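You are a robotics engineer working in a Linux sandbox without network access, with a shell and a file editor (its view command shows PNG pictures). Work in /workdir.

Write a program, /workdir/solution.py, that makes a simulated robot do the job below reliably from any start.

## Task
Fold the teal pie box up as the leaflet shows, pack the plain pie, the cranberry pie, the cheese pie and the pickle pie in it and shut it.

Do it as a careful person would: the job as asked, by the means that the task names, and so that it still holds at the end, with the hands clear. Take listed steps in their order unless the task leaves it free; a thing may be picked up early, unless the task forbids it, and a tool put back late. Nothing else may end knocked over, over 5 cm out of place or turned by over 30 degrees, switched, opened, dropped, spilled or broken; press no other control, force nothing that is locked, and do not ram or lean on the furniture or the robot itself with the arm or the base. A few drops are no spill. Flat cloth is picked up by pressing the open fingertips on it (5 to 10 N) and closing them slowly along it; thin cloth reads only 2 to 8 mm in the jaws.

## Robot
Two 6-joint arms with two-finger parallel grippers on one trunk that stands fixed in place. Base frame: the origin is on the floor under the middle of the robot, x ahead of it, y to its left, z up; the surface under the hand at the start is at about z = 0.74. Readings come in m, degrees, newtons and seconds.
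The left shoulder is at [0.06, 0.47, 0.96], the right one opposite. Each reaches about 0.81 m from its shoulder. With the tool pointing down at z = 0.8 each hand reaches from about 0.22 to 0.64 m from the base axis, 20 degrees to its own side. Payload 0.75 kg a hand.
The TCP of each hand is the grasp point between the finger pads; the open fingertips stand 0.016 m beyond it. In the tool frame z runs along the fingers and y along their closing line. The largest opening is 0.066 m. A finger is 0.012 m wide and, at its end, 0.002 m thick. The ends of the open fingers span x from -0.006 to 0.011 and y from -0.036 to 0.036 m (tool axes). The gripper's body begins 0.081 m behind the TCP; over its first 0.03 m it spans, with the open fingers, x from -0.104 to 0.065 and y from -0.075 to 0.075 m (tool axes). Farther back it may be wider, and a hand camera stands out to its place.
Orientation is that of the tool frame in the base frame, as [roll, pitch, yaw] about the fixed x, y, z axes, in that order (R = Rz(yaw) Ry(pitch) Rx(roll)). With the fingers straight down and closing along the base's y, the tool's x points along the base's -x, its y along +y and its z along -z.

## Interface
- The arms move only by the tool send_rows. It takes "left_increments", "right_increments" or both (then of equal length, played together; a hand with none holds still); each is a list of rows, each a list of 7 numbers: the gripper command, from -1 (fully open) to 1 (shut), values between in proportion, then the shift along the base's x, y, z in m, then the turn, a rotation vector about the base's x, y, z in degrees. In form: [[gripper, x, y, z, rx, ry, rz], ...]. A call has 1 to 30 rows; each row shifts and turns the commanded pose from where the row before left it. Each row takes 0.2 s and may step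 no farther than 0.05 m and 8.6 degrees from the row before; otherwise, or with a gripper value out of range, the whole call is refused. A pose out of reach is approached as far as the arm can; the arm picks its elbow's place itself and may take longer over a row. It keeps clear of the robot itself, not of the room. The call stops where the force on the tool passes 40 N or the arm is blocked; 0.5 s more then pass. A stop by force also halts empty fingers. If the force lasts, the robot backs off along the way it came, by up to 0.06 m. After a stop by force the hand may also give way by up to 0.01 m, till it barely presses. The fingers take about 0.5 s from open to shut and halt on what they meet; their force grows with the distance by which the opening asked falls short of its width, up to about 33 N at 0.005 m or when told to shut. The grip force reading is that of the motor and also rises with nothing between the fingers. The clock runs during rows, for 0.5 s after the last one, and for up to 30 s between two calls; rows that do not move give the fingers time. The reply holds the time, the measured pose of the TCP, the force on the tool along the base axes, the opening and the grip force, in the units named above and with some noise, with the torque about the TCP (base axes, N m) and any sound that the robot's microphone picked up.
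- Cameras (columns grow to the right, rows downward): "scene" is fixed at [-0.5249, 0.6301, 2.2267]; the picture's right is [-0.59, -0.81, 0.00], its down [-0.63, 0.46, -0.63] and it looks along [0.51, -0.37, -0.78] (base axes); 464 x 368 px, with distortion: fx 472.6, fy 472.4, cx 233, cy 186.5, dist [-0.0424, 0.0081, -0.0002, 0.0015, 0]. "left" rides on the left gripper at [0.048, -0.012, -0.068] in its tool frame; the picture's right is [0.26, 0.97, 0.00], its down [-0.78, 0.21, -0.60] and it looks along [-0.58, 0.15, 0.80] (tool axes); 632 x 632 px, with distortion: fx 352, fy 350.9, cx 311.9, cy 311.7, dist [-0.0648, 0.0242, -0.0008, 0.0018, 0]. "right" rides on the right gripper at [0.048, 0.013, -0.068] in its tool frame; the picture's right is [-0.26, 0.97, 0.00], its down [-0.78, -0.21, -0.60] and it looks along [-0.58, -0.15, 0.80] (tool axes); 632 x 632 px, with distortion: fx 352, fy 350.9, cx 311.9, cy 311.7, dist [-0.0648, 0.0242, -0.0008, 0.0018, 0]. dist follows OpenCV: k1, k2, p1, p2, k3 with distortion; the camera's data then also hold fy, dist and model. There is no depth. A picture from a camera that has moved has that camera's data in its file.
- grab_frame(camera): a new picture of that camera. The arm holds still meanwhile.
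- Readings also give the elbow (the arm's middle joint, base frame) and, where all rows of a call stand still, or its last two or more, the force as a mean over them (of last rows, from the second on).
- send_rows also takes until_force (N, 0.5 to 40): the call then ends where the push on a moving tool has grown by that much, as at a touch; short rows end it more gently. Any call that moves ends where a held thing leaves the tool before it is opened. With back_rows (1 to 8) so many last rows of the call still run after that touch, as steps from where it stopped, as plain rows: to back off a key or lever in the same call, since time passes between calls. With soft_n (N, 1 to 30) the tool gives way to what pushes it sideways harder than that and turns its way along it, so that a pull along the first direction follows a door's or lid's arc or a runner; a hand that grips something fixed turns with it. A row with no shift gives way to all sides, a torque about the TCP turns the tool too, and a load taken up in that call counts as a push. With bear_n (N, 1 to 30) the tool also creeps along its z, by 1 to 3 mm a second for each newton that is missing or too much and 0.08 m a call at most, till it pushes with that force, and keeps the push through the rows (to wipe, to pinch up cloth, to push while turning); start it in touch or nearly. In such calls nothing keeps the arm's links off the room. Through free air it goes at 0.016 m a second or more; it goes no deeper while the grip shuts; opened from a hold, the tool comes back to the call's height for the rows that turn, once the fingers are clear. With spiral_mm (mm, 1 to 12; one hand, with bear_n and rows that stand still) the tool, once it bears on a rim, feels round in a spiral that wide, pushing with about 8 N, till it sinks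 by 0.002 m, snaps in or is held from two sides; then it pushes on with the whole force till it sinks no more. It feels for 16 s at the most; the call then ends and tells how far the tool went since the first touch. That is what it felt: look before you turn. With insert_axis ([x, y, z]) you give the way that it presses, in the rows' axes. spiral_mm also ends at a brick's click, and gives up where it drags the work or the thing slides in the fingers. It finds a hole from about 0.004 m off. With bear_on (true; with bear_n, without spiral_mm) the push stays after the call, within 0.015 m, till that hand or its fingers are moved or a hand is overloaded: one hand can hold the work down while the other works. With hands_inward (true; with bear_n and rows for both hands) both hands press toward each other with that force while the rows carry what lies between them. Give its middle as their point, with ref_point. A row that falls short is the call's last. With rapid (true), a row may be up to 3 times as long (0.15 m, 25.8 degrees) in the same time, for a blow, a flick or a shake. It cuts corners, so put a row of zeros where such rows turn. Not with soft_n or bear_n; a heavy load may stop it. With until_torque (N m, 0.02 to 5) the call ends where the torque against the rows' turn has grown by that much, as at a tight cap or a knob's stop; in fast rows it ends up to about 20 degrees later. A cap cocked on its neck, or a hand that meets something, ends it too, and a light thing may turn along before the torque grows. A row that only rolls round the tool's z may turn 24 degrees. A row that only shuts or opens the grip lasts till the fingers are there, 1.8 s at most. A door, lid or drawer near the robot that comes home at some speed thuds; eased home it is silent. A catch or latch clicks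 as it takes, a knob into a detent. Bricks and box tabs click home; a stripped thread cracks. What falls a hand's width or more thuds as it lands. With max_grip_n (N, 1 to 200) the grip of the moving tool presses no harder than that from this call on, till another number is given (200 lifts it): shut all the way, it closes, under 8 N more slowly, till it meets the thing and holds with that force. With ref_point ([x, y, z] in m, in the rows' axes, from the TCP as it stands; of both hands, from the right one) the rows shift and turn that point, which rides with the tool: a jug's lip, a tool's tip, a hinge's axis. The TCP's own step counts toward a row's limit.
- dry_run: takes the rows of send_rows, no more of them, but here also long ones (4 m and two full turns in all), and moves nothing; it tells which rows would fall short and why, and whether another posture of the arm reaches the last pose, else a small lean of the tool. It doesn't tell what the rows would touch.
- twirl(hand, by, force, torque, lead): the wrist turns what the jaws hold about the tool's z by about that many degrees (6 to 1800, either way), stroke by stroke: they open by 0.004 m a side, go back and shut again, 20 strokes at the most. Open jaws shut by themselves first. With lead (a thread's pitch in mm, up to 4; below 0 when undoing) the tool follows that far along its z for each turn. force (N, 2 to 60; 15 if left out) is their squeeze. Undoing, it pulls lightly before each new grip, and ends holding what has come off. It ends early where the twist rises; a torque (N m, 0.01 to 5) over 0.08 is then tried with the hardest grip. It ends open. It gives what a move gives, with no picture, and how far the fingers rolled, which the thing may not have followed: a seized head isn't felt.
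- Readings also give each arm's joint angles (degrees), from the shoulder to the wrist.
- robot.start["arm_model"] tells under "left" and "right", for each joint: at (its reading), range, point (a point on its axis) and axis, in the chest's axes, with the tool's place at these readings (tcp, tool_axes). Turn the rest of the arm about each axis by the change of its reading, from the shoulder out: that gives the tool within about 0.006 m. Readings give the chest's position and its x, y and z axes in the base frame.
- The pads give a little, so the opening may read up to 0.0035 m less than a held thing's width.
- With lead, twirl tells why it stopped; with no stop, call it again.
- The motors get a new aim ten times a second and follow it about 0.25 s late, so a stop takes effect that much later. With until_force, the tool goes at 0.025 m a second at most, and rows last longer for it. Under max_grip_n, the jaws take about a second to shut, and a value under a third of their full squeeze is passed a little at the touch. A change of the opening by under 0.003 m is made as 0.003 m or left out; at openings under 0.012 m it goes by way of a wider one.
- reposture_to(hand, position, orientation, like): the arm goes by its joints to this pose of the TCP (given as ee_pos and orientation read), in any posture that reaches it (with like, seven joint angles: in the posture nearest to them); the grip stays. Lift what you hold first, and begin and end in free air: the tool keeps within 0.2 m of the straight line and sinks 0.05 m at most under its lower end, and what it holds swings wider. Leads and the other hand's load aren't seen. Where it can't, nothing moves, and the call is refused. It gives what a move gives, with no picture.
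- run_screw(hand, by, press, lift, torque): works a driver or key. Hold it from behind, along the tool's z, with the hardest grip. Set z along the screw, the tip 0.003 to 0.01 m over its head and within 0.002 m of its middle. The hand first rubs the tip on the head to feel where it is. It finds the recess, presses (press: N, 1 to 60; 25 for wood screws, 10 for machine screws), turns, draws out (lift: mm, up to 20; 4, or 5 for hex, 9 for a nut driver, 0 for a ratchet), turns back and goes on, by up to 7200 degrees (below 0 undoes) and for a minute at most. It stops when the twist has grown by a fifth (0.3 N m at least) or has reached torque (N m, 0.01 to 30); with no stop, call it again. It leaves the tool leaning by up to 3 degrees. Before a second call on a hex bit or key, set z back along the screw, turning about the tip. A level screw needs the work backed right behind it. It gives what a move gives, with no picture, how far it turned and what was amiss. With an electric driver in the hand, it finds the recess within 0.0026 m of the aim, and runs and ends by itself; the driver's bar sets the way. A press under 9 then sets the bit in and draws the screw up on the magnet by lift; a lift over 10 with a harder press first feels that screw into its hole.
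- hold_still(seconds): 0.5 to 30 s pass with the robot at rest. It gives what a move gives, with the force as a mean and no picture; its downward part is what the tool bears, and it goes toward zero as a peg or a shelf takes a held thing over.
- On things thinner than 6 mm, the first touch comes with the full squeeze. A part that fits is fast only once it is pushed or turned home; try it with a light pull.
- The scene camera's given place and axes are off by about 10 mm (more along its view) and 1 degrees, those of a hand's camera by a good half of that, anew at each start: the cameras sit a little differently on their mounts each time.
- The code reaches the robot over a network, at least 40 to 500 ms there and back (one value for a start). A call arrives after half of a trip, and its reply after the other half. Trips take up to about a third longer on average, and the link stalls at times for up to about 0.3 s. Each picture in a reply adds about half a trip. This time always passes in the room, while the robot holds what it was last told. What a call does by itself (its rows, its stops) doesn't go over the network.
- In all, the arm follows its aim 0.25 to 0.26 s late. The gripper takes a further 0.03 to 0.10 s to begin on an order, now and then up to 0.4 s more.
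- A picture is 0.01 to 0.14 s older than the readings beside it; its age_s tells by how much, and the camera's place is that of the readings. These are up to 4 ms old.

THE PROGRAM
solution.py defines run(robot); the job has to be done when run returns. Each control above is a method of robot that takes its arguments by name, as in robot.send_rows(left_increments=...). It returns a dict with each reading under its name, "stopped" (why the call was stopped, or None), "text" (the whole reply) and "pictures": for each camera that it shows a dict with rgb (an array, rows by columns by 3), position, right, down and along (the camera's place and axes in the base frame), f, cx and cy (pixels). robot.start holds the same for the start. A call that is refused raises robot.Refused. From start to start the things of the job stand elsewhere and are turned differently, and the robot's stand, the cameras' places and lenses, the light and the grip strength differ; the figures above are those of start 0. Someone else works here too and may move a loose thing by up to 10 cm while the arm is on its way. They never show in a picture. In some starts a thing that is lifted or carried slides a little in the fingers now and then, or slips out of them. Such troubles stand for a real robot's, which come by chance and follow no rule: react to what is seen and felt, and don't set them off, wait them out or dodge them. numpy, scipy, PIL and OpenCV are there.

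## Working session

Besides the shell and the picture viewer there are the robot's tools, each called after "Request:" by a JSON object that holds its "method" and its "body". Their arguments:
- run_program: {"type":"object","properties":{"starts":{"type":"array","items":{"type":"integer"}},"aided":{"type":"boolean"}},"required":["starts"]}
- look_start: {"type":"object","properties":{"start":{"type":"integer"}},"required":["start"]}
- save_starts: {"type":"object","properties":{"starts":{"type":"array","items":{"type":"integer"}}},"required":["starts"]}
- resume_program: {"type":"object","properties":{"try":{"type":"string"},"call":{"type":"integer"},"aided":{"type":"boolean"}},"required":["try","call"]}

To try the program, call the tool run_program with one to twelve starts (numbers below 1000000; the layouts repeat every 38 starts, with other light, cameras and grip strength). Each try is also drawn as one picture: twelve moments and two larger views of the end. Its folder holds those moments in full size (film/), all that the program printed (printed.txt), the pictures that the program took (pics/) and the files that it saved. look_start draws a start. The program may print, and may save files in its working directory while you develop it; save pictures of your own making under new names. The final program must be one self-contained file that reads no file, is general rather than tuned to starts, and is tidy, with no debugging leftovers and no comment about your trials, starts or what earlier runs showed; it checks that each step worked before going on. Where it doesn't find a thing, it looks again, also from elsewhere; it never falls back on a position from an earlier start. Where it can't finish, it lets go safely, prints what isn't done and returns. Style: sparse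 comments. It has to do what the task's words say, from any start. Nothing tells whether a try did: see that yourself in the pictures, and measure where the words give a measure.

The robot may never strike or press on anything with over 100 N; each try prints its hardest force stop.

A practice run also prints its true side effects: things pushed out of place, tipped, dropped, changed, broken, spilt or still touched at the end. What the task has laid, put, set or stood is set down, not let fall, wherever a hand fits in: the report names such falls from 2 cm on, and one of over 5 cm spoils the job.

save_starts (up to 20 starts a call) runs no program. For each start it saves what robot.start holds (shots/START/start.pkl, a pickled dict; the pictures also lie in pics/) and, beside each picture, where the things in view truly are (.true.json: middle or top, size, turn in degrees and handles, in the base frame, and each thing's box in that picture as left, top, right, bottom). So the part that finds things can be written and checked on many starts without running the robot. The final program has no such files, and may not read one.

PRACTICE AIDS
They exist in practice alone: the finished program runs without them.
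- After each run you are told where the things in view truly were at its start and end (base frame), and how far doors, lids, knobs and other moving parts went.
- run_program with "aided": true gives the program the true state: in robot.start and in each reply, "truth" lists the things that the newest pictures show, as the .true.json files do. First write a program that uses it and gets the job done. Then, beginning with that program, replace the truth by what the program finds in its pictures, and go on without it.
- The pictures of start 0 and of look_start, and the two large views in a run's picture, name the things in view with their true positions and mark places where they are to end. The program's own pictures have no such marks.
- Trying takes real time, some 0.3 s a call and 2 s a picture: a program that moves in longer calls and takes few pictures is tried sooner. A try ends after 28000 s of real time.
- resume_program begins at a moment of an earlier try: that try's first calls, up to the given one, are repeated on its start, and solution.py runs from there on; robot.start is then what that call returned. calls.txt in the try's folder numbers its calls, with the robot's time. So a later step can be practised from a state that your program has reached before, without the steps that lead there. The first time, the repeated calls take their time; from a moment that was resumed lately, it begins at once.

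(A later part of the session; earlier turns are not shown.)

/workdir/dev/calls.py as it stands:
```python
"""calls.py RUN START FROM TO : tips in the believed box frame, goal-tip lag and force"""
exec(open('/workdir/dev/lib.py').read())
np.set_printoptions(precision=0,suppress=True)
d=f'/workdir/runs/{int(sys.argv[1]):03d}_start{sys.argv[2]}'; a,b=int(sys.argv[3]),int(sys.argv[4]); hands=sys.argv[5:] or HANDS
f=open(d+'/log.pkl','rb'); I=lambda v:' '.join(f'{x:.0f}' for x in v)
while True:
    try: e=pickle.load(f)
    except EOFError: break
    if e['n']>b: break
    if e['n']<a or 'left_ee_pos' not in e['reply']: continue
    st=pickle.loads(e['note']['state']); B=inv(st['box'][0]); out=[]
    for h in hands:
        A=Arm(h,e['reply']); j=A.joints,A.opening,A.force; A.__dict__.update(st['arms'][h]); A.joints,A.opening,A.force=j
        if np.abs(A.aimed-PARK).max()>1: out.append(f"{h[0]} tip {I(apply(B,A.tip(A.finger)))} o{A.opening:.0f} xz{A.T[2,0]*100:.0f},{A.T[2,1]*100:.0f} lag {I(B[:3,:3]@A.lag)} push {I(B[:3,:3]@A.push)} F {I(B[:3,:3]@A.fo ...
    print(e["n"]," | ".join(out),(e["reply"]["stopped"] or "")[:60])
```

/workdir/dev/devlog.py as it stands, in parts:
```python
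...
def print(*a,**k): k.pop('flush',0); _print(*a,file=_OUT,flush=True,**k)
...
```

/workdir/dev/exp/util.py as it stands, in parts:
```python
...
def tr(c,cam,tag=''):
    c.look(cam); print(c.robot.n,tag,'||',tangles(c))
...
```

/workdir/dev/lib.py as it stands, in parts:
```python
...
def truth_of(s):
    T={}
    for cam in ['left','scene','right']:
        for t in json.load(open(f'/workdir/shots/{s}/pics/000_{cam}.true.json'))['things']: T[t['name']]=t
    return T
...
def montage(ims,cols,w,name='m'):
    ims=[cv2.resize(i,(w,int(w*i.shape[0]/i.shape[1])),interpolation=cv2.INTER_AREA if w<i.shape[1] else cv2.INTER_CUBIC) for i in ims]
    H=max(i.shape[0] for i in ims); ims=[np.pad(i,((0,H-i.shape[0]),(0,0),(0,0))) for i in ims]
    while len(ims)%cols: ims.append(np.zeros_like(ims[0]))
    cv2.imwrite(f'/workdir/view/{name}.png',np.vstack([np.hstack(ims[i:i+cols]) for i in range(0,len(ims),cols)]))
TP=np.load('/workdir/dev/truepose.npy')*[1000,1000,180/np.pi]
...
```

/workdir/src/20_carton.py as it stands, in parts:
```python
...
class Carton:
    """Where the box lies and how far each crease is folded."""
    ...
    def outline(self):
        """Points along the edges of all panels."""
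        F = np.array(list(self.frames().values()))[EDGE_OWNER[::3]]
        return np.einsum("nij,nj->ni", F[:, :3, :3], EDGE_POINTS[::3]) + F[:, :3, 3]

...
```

```bash
cd /workdir; python3 dev/calls.py 59 11 316 334 right | cut -c1-100; python3 dev/calls.py 59 11 350 358 right | cut -c1-100;  python3 dev/calls.py 59 11 374 388 right | cut -c1-100; python3 - <<'EOF'
import pickle
f=open('/workdir/runs/059_start11/log.pkl','rb')
while True:
    e=pickle.load(f)
    if e['n']>334: break
    if e['n']>=316: print(e['n'],{x['name'][13:]:round(x['now']) for x in e['reply'].get('truth',[]) or [] if x['name'][13:] in ('front wall','wall top','inner wall','left side','right side','left front ear','right front ear')}.values(),end=' ')
print([x['name'][13:] for x in e['reply'].get('truth',[])])
EOF
```

```text
316 r tip 0 -159 52 o42 xz-0,38 lag -0 1 1 push 0 0 0 F -1 -1 2 
317 r tip 2 -151 58 o42 xz-1,38 lag -1 0 -1 push 0 0 0 F -5 -3 2 
318 r tip 1 -124 75 o42 xz-0,38 lag -1 -2 -2 push -0 1 0 F -4 -3 0 
319 r tip 1 -98 80 o42 xz-0,38 lag -1 -3 -1 push -0 2 0 F -5 -5 1 
320 r tip 0 -74 80 o42 xz-0,38 lag -0 -4 -2 push -0 3 -0 F -5 -7 1 
321 r tip -2 -65 73 o42 xz-0,38 lag 2 -4 -0 push -0 5 -5 F -4 -6 4 
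322 r tip -2 -61 67 o42 xz-0,37 lag 2 -3 2 push -0 4 -6 F -4 -6 4 
323 r tip -1 -57 61 o42 xz-0,37 lag 1 -2 2 push 0 3 -6 F -5 -6 5 
324 r tip -2 -56 55 o42 xz0,37 lag 2 -0 2 push 0 1 -6 F -6 -6 5 
325 r tip -2 -55 49 o42 xz0,37 lag 2 0 1 push 0 0 -6 F -6 -6 6 
326 r tip -1 -55 41 o42 xz0,35 lag 2 1 3 push 0 0 -6 F -5 -4 4 
327 r tip -1 -56 36 o39 xz-0,29 lag 1 0 1 push 0 0 -6 F -4 -5 6 
328 r tip -1 -58 33 o37 xz-1,23 lag 1 -0 -1 push 0 0 -5 F -3 -2 2 stopped in row 2 (right hand): the
329 r tip -1 -59 28 o37 xz0,23 lag 1 1 3 push 0 0 -5 F 2 2 7 
330 r tip -1 -62 23 o32 xz-0,17 lag 1 0 2 push 0 0 -5 F -6 -4 6 
331 r tip -0 -71 18 o22 xz0,10 lag 0 2 3 push 0 0 -4 F -2 -4 11 
332 r tip 3 -66 17 o27 xz-1,1 lag -3 -1 -8 push 0 0 0 F -7 -8 4 
333 r tip 4 -88 77 o42 xz-2,1 lag -1 -0 -5 push 0 0 0 F 6 7 -2 
334 r tip -104 -104 136 o66 xz-5,-57 lag -1 -1 -5 push 0 0 0 F 3 7 -2 
350 r tip -3 -100 73 o42 xz0,-38 lag 3 0 -0 push 0 0 0 F 2 0 2 
351 r tip 2 -94 68 o42 xz0,-38 lag -2 -1 -1 push 0 0 0 F -4 -3 2 
352 r tip 2 -78 64 o42 xz0,-37 lag -2 -1 -1 push -0 1 -0 F -4 -5 1 
353 r tip -2 -61 62 o45 xz0,-38 lag 2 -3 -6 push -0 2 -1 F -6 -6 8 
354 r tip -2 -48 65 o46 xz1,-39 lag 2 -5 -17 push 0 3 -2 F -19 -20 26 
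355 r tip -2 -78 119 o42 xz1,-38 lag 1 -1 0 push 0 0 0 F 6 5 -3 
356 r tip -118 -28 113 o66 xz16,65 lag -1 -1 -1 push 0 0 0 F -2 -5 1 
358 r tip 84 -129 160 o66 xz-46,-34 lag -1 1 0 push 0 0 0 F 1 1 2 
374 r tip -0 -58 30 o38 xz-0,-26 lag 1 1 4 push 0 0 -6 F -5 -3 4 
375 r tip -1 -58 30 o38 xz-0,-24 lag 1 1 3 push 0 0 -5 F -4 -4 4 
376 r tip -1 -59 28 o36 xz-0,-22 lag 1 0 3 push 0 0 -5 F -6 -4 3 
377 r tip -1 -60 26 o36 xz-0,-19 lag 1 0 2 push 0 0 -5 F -6 -4 4 
378 r tip -1 -61 23 o33 xz-0,-17 lag 1 -1 3 push 0 0 -5 F -3 -2 4 
379 r tip -1 -61 22 o33 xz0,-15 lag 1 -1 3 push 0 0 -4 F -5 -4 4 
380 r tip -1 -65 21 o28 xz-0,-13 lag 1 -1 2 push 0 0 -4 F -6 -5 4 
381 r tip -1 -65 21 o28 xz-0,-10 lag 1 -2 1 push 0 0 -4 F -6 -5 5 
382 r tip 2 -65 13 o28 xz1,-1 lag -2 -1 -4 push 0 0 0 F -6 -7 6 
383 r tip 2 -71 13 o21 xz1,-0 lag -2 -3 -3 push 0 0 0 F 3 5 -8 
384 r tip 2 -82 14 o10 xz0,-0 lag -2 -1 -2 push 0 0 0 F 7 6 -4 
385 r tip 2 -77 65 o24 xz1,0 lag -2 1 -0 push 0 0 0 F 0 1 -3 
386 r tip 77 -112 147 o66 xz-33,-58 lag 1 0 0 push 0 0 0 F -10 -2 0 
388 r tip 58 -73 170 o66 xz-20,-30 lag -2 0 -5 push 0 0 0 F 2 0 -2 
316 dict_values([1, 19, 43, 84, 84, 80, 84]) 317 dict_values([1, 19, 43, 84, 84, 80, 84]) 318 dict_values([1, 20, 61, 84, 85, 84, 84]) 319 dict_values([2, 23, 78, 88, 88, 84, 84]) 320 dict_values([4, 29, 91, 92, 92, 84, 84]) 321 dict_values([9, 41, 91, 94, 93, 84, 84]) 322 dict_values([11, 50, 91, 95, 95, 84, 84]) 323 dict_values([60, 12, 91, 97, 97, 84, 84]) 324 dict_values([67, 13, 91, 98, 98, 85, 85]) 325 dict_values([76, 13, 91, 98, 98, 87, 87]) 326 dict_values([91, 12, 91, 94, 90, 89, 89]) 327 dict_values([98, 13, 90, 92, 90, 90, 90]) 328 dict_values([98, 19, 91, 91, 90, 90, 90]) 329 dict_values([99, 28, 91, 90, 90, 90, 90]) 330 dict_values([98, 38, 90, 90, 90, 90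, 90]) 331 dict_values([58, 90, 97, 90, 90, 90, 90]) 332 dict_values([52, 90, 97, 90, 90, 90, 90]) 333 dict_values([27, 56, 52, 88, 87, 90, 90]) 334 dict_values([90, 90, 27, 87, 56, 88, 52]) ['', '', 'inside', '', '', '', 'back wall', 'left side', 'right side', 'left back ear', 'right back ear', 'inner wall', 'left front ear', 'wall top', 'right front ear', 'front wall']
```

```bash
cd /workdir && cat dev/f.py dev/showfeas.py; ls dev; python3 - <<'EOF'
exec(open('/workdir/dev/lib.py').read())
for s in range(38):
    T=truth_of(s); b=Carton(*TP[s]); P=b.outline(); tr=T['pie tray']; lf=[t for n,t in T.items() if 'leaflet' in n]
    print(s,np.round(TP[s]).astype(int),'minx %.0f'%P[:,0].min(),'tray',np.round(np.array(tr['centre'][:2])*1000).astype(int),[np.round(np.array(t['centre'][:2])*1000).astype(int).tolist() for t in lf][:1],end=' | ' if s%2==0 else '\n')
EOF
```

```text
exec(open('/workdir/dev/feas.py').read().split("if __name__")[0])
part=int(sys.argv[1]); out={}
for name in sys.argv[3:][part::2]:
    ang,f=STEPS[name]; t=time.time(); n=0
    for x,y,yaw in itertools.product(*eval(sys.argv[2])):
        c.box=Carton(x,y,yaw,ang); p=f(); out[name,x,y,yaw]=None if p is None else (p.cost,p.hand); n+=1
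    print(name,round((time.time()-t)/n,2),flush=True); pickle.dump(out,open(f'/tmp/feas{part}.pkl','wb'))
import pickle,glob,sys
out={}
for f in glob.glob('/tmp/feas?.pkl'): out|=pickle.load(open(f,'rb'))
names=list(dict.fromkeys(k[0] for k in out))
for n in names:
    if len(sys.argv)>1 and n not in sys.argv[1:]: continue
    xs,ys,ws=(sorted({k[i] for k in out if k[0]==n}) for i in (1,2,3))
    print(n,' rows x',xs,'cols y',ys,'x yaw',ws)
    for x in xs:
        print('  ',' | '.join(' '.join('  - ' if (p:=out[n,x,y,w]) is None else f'{min(p[0],9.9):3.1f}{p[1][0]}' for w in ws) for y in ys))
an1.py
an10.py
an11.py
an2.py
an3.py
an4.py
an5.py
an6.py
an7.py
an8.py
an9.py
blank_avg.png
build.py
calib_outline.py
calls.py
devlog.py
exp
f.py
feas.py
fing.py
fing2.py
geom.py
gr.py
jn.py
layouts.pkl
leaf.py
leaflet.py
lib.py
mont.py
nips.py
off.py
overview.py
p.py
p.sh
pnp_6.pkl
rect0.py
showfeas.py
t_find.py
truepose.npy
0 [440 121  34] minx 183 tray [ 390 -284] [] | 1 [443 139   9] minx 282 tray [ 412 -225] []
2 [469  39   8] minx 310 tray [ 388 -266] [] | 3 [469  91 -16] minx 311 tray [ 470 -351] []
4 [390 180 -23] minx 222 tray [ 446 -207] [] | 5 [388 124 -15] minx 232 tray [ 426 -291] []
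6 [478  69 -24] minx 308 tray [ 502 -293] [] | 7 [350  91 -20] minx 186 tray [ 350 -292] []
8 [274  69  31] minx 25 tray [ 321 -339] [] | 9 [398 137  20] minx 187 tray [ 437 -227] []
10 [394 150  37] minx 128 tray [ 364 -284] [] | 11 [320 141  11] minx 149 tray [ 339 -207] []
12 [431  66   9] minx 269 tray [ 383 -299] [] | 13 [326 171 -14] minx 170 tray [ 442 -197] []
14 [433 189  14] minx 251 tray [ 415 -203] [] | 15 [429  93 -25] minx 259 tray [ 315 -245] []
16 [362 138 -20] minx 197 tray [ 281 -202] [] | 17 [479 143   9] minx 317 tray [ 370 -190] []
18 [411  76  -2] minx 277 tray [ 484 -227] [] | 19 [414 127   4] minx 274 tray [ 351 -254] []
20 [405  61  -8] minx 260 tray [ 364 -283] [] | 21 [445 159   9] minx 281 tray [ 411 -219] []
22 [368 179 159] minx 153 tray [ 319 -312] [] | 23 [359 158  16] minx 166 tray [ 433 -205] []
24 [323 184  -7] minx 179 tray [ 369 -144] [] | 25 [ 403  220 -159] minx 238 tray [ 353 -245] []
26 [387 136 164] minx 191 tray [ 292 -352] [] | 27 [365  60 -12] minx 214 tray [ 415 -309] []
28 [325 228  -5] minx 184 tray [ 453 -200] [] | 29 [406 131  27] minx 170 tray [ 430 -289] []
30 [371   1 -29] minx 196 tray [ 344 -343] [] | Traceback (most recent call last):
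  File "<stdin>", line 3, in <module>
KeyError: 'pie tray'
```

```bash
cd /workdir && cat src/36_things.py | sed -n 1,134p; python3 - <<'EOF'
exec(open('/workdir/dev/lib.py').read())
ims=[]
for s in (2,7,22,24,25,26,28,31,13,5,9,16):
    im=cv2.imread(f'/workdir/shots/{s}/pics/000_scene.png'); cv2.putText(im,str(s),(5,25),0,0.8,(0,255,255),2); ims.append(im)
montage(ims,4,400)
EOF
```

```text
# ---------------------------------------------------------------- finding the leaflet and the pies

LEAFLET_LEAN = 29.5
# The teal drawings on the leaflet: across, up, half width, half height.
DRAWINGS = np.array([(154, 224, 43, 18), (54, 234, 40, 16), (-46, 234, 40, 16), (-149, 234, 43, 16), (153, 148, 41, 19), (54, 147, 42, 16),
                     (-43, 143, 25, 26), (-141, 142, 25, 30), (154, 58, 42, 27), (28, 58, 53, 34), (-123, 54, 40, 38)], float)
PIE_RADIUS, PIE_HEIGHT, PIE_TOP = 25.5, 32.0, TABLE + 35
PIES = ("plain", "cranberry", "cheese", "pickle")
TOPPINGS = np.array([(0.3, -0.45, 0.2), (0.85, 0.0, -0.5), (0.12, -0.45, 0.25), (0.3, -0.22, -0.65)])  # log r/g, log b/g, log brightness


def ring(count):
    angles = np.arange(count) * 360 / count
    return np.stack([cos(angles), sin(angles), 0 * angles], 1)


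def shown(view, P):
    """Pixels of points, and whether the picture shows them."""
    u = view.project(P)
    seen = view.inside(u) & ((P - view.T[:3, 3]) @ view.T[:3, 2] > 30)
    return u, seen & (pick(view.hidden, u) == 0)


def pick(image, u):
    return image[np.clip(u[..., 1] + 0.5, 0, image.shape[0] - 1).astype(int), np.clip(u[..., 0] + 0.5, 0, image.shape[1] - 1).astype(int)]


def spread(places, points):
    """The points of a thing on the table for each of its places (x, y, yaw)."""
    c, s = cos(places[:, 2:]), sin(places[:, 2:])
    x, y, z = points.T
    return np.stack([places[:, :1] + c * x - s * y, places[:, 1:2] + s * x + c * y, TABLE + z + 0 * c], -1)


def find_leaflet(views):
    """The pose of the middle of the leaflet's foot; None if it is not made out."""
    flat = np.array([np.c_[np.zeros(8), d[:2] + k * ring(8)[:, :2] * d[2:]] for d in DRAWINGS for k in (0.55, 1.3)])
    points = flat.reshape(-1, 3) @ rot(Y * LEAFLET_LEAN).T

    def scores(places):
        total = 0
        for view in views:
            u, seen = shown(view, spread(places, points))
            ink = (pick(view.teal, u) / 0.18).clip(0, 1)
            ink, paper = (np.where(seen, a, 0).reshape(len(places), -1, 2, 8).mean(-1) for a in (ink, (1 - ink) * (pick(view.grey, u) > 70)))
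            total = total + (ink[..., 0] * paper[..., 1]).sum(1)
        return total

    places = lattice(np.arange(430, 850, 14.0), np.arange(-200, 480, 14.0), np.arange(-28, 29, 7.0))
    best = places[np.concatenate([scores(part) for part in np.array_split(places, 12)]).argmax()]
    for step in (4, 1.5):
        places = best + lattice(*[np.arange(-3, 4)] * 3) * [step, step, step / 3]
        best, score = places[scores(places).argmax()], scores(places).max()
    return pose((*best[:2], TABLE), rot(Z * best[2])) if score > 3.5 else None


def leaflet_blocks(T):
    return [block(T @ pose(R=rot(Y * LEAFLET_LEAN)), (-3, -214, 0), (60, 214, 312)), block(T, (60, -214, 0), (200, 214, 100))]


def tray_block(tops):
    """The tray under the pies, which stand on it in a square."""
    middle = vec(*tops.mean(0)[:2], TABLE)
    corners = (tops - middle)[:, :2] @ [1, 1j]
    if np.ptp(np.abs(corners)) > 12:
        return block(pose(middle), (-140, -140, 0), (140, 140, 9))
    return block(pose(middle, rot(Z * (np.angle((corners ** 4).sum(), deg=True) / 4 + 45))), (-97, -97, 0), (97, 97, 9))


def warmth(view):
    return (view.colour[..., 0] - view.colour[..., 2]) / (view.grey + 15)


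PIE_RIMS = np.vstack([ring(40) * (PIE_RADIUS - 1.2), ring(40) * (PIE_RADIUS - 3) - Z * (PIE_HEIGHT - 3)])


def pie_outline(view, p):
    """Points on the edge of a pie as the camera sees it, with their pixels and outward normals."""
    P = p + PIE_RIMS
    u = view.project(P)
    order = cv2.convexHull(u.astype(np.float32), returnPoints=False).ravel()
    P, u = P[order], u[order]
    n = unit(np.roll(u, -1, 0) - np.roll(u, 1, 0))[:, ::-1] * [1, -1]
    return P, u, n * np.sign(((u - u.mean(0)) * n).sum(1))[:, None]


def fit_pie(view, p, level_sd=0.1):
    """The middle of a pie's top from its outline, and the share of the outline that was found."""
    warm, level = cv2.GaussianBlur(warmth(view), (0, 0), 1).clip(0, 0.5), p[2]
    prior = np.diag([0.1, 0.1, 30 / level_sd ** 2])
    for reach in (9, 5, 3):
        P, u, n = pie_outline(view, p)
        J = np.stack([((view.project(P + e) - u) * n).sum(1) for e in (X, Y, Z)], 1)
        scale = np.linalg.norm(J[:, :2], axis=1).mean()
        k = np.linspace(-reach, reach, 31) * scale
        S = u[:, None] + n[:, None] * k[:, None]
        drop = sample(warm, S - n[:, None] * 2) - sample(warm, S + n[:, None] * 2)
        drop *= view.inside(S, 6) & (pick(view.hidden, S) == 0)
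        offset, found, step = k[drop.argmax(1)], drop.max(1) > 0.12, np.zeros(3)
        for _ in range(4):
            w = found / (1 + ((offset - J @ step) / (0.4 * reach * scale)) ** 2)
            step = np.linalg.solve(J.T @ (J * w[:, None]) + prior, J.T @ (w * offset) - prior @ Z * (p[2] - level))
        p = p + step
    return p, (found & (np.abs(offset - J @ step) < 2.2 * scale)).mean()


def topping(view, p):
    """How unlike each of the four kinds a pie's top is."""
    top, rim = (sample3(view.colour, view.project(p - Z * 2 + np.vstack([ring(24) * r for r in radii]))) for radii in ((4, 8, 12), (21.5,)))
    r, g, b = top.mean(0) + 3
    return np.linalg.norm(vec(np.log(r / g), np.log(b / g), np.log(top.mean() / np.median(rim.mean(1)))) - TOPPINGS, axis=1) ** 2


def sample3(image, u):
    return np.stack([sample(image[..., i], u) for i in range(3)], -1)


def find_pies(view, around, reach=230.0, level=PIE_TOP):
    """The pies that a picture shows near a point, each as the middle of its top and its unlikeness to each kind."""
    axis = np.arange(-reach, reach + 1, 3.0)
    grid = lattice(around[0] + axis, around[1] + axis, [level]).reshape(len(axis), -1, 3)
    u, seen = shown(view, grid)
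    warm = np.where(seen, (pick(warmth(view), u) > 0.3) - 0.5, 0).astype(np.float32)
    r = np.hypot(*np.meshgrid(*[np.arange(-14, 15) * 3.0] * 2))
    rim, outside = (r > 10) & (r < 24), (r > 29) & (r < 40)
    score = cv2.filter2D(warm, -1, (rim / rim.sum() - 0.6 * outside / outside.sum()).astype(np.float32))
    pies = []
    while score.max() > 0.42 and len(pies) < 6:
        guess = grid[np.unravel_index(score.argmax(), score.shape)]
        score[np.linalg.norm(grid - guess, axis=-1) < 42] = 0
        p, share = fit_pie(view, guess)
        if share > 0.4:
            pies.append((p, topping(view, p)))
    return pies
```

View /workdir/view/m.png

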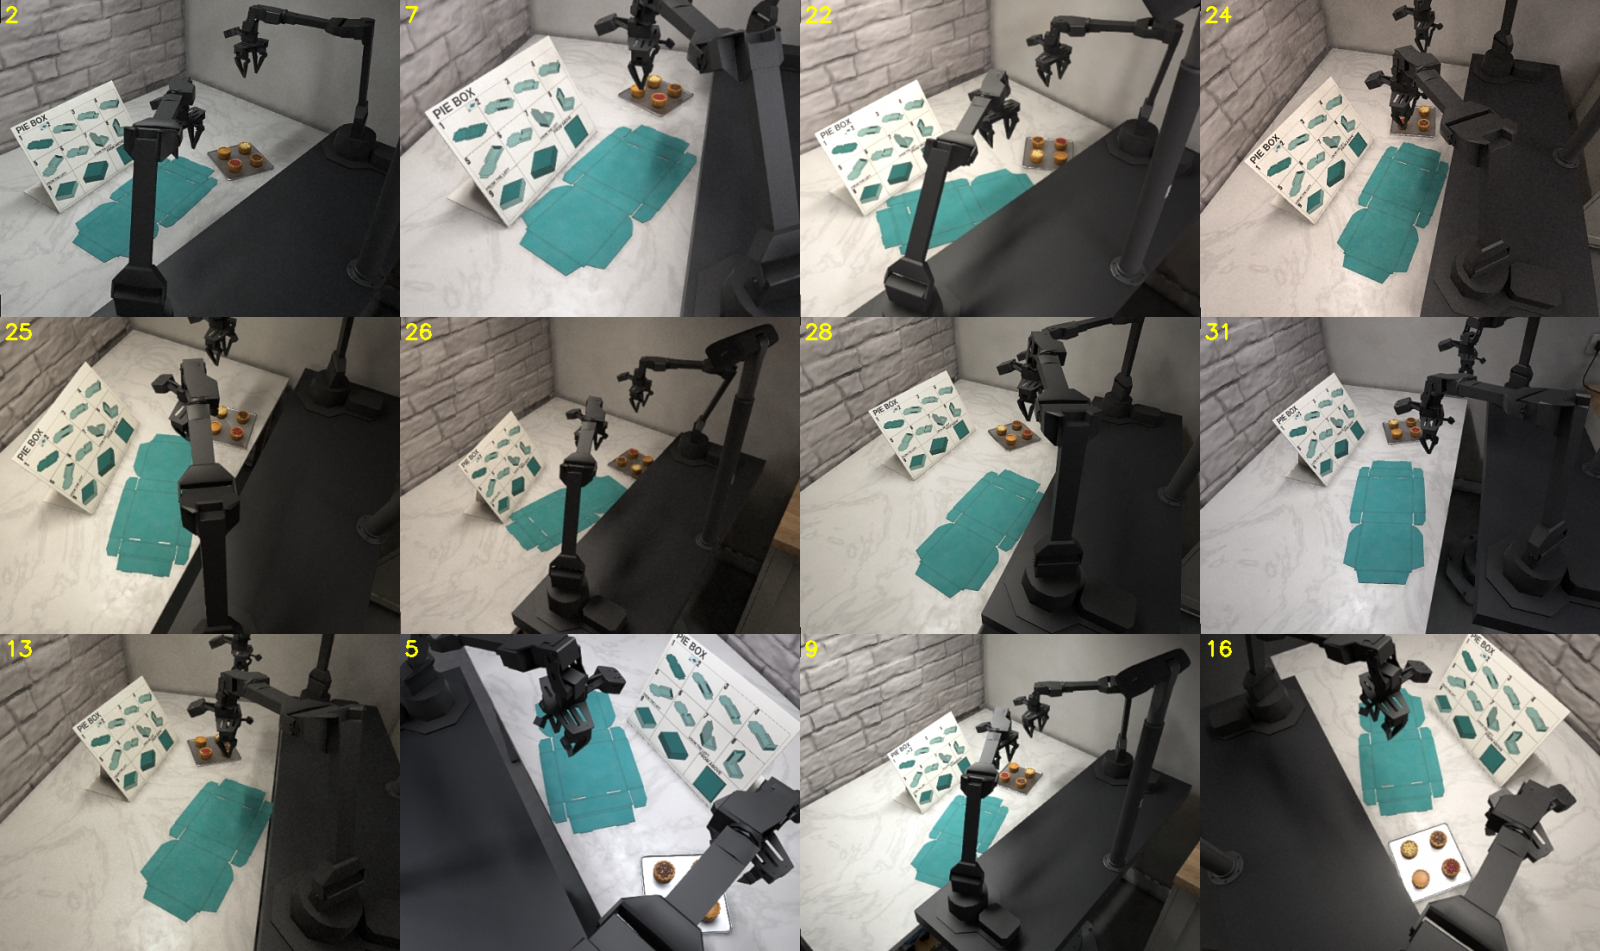

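```bash
cd /workdir && cat dev/feas.py; python3 - <<'EOF'
import pickle,numpy as np
np.set_printoptions(precision=0,suppress=True)
L=pickle.load(open('/workdir/dev/layouts.pkl','rb')); print(type(L),len(L)); k=list(L)[0] if isinstance(L,dict) else 0; print(L[k])
EOF
cat dev/t_find.py | head -30
```

```text
exec(open('/workdir/dev/lib.py').read())
import time,itertools
class R: start=pickle.load(open(f'/workdir/shots/27/start.pkl','rb')); Refused=Exception
c=Closer(R())
for h in HANDS: c[h].aimed=PARK.copy()
S={'side+':88,'side-':88}; FE=S|{'fear+':76,'fear-':76}; FR=FE|{'front':89,'ridge':80,'inner':98,'fear+':88,'fear-':88}; BE=FR|{'bear+':77,'bear-':77}; UP=BE|{'back':44,'lid':17}
STEPS={
 'nip-':({},lambda:c.plan_nip([ear_edge(-1,e) for e in ('fear','bear')],42,12)),
 'nip+':({},lambda:c.plan_nip([ear_edge(1,e) for e in ('fear','bear')],42,12)),
 'hook-':({'side-':6},lambda:c.plan_hook(side_edge(-1),147)),
 'hook+':({'side+':6},lambda:c.plan_hook(side_edge(1),147)),
 'hook-2':({'side-':6,'side+':88},lambda:c.plan_hook(side_edge(-1),147)),
 'hook+2':({'side+':6,'side-':88},lambda:c.plan_hook(side_edge(1),147)),
 'fear-':(S,lambda:c.plan_ear('fear-',134)),
 'fear+':(S|{'fear-':76},lambda:c.plan_ear('fear+',134)),
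 'fnip':(FE,lambda:c.plan_nip([front_edge(26)],20,7)),
 'fhook':(FE|{'front':4,'ridge':8,'inner':2},lambda:c.plan_hook(front_edge(7),90)),
 'roll':(FE|{'front':48,'ridge':17,'inner':2},lambda:c.plan_roll()),
 'bear-':(FR,lambda:c.plan_ear('bear-',134)),
 'bear+':(FR|{'bear-':76},lambda:c.plan_ear('bear+',134)),
 'lnip':(BE,lambda:c.plan_nip([lid_edge('lid',{'back':11,'flap':5})],30,8)),
 'raise':(BE|{'lid':10},lambda:c.plan_raise(7)),
 'bw-':(UP,lambda:c.plan_bend('wing-',124)),
 'bw+':(UP,lambda:c.plan_bend('wing+',124)),
 'cw-':(UP|{'wing-':70,'wing+':70},lambda:c.plan_clamp('wing-',162)),
 'cw+':(UP|{'wing-':70,'wing+':70},lambda:c.plan_clamp('wing+',162)),
 'flap':(UP|{'wing-':95,'wing+':95},lambda:c.plan_bend('flap',106)),
}
if __name__=='__main__':
  part=int(sys.argv[1]); out={}
  for name in list(STEPS)[part::2]:
    ang,f=STEPS[name]; t=time.time()
    for x,y,yaw in itertools.product(*eval(sys.argv[2])):
        c.box=Carton(x,y,yaw,ang); p=f(); out[name,x,y,yaw]=None if p is None else (p.cost,p.hand)
    print(name,round((time.time()-t)/60,2),flush=True); pickle.dump(out,open(f'/tmp/feas{part}.pkl','wb'))
<class 'dict'> 38
(array([440., 121.,  34.]), (np.float64(678.0), np.float64(101.0), np.float64(18.83333333333333)), (np.float64(390.0), np.float64(-284.0), 179.0))
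exec(open('/workdir/dev/lib.py').read())
import time
np.set_printoptions(precision=1,suppress=True,linewidth=200)
for s in range(38):
    d=pickle.load(open(f'shots/{s}/start.pkl','rb')); V={k:View(c) for k,c in d['pictures'].items()}; t=time.time()
    ms=[fit_mount(h,[V[h]])[0] for h in HANDS]
    g=blank_guesses(sum(table_map(v) for v in V.values()),np.arange(-180,180,5),2)
    r=sight_blank(V['left'],g[0][3]+np.arange(-10,11,2.5))
    print(s,*ms,'err',np.array(g[0][1:])-TP[s],int(g[0][0]),int(g[1][0]),r and (r[2]['hits'],r[2]['found']),round(time.time()-t,1))
```

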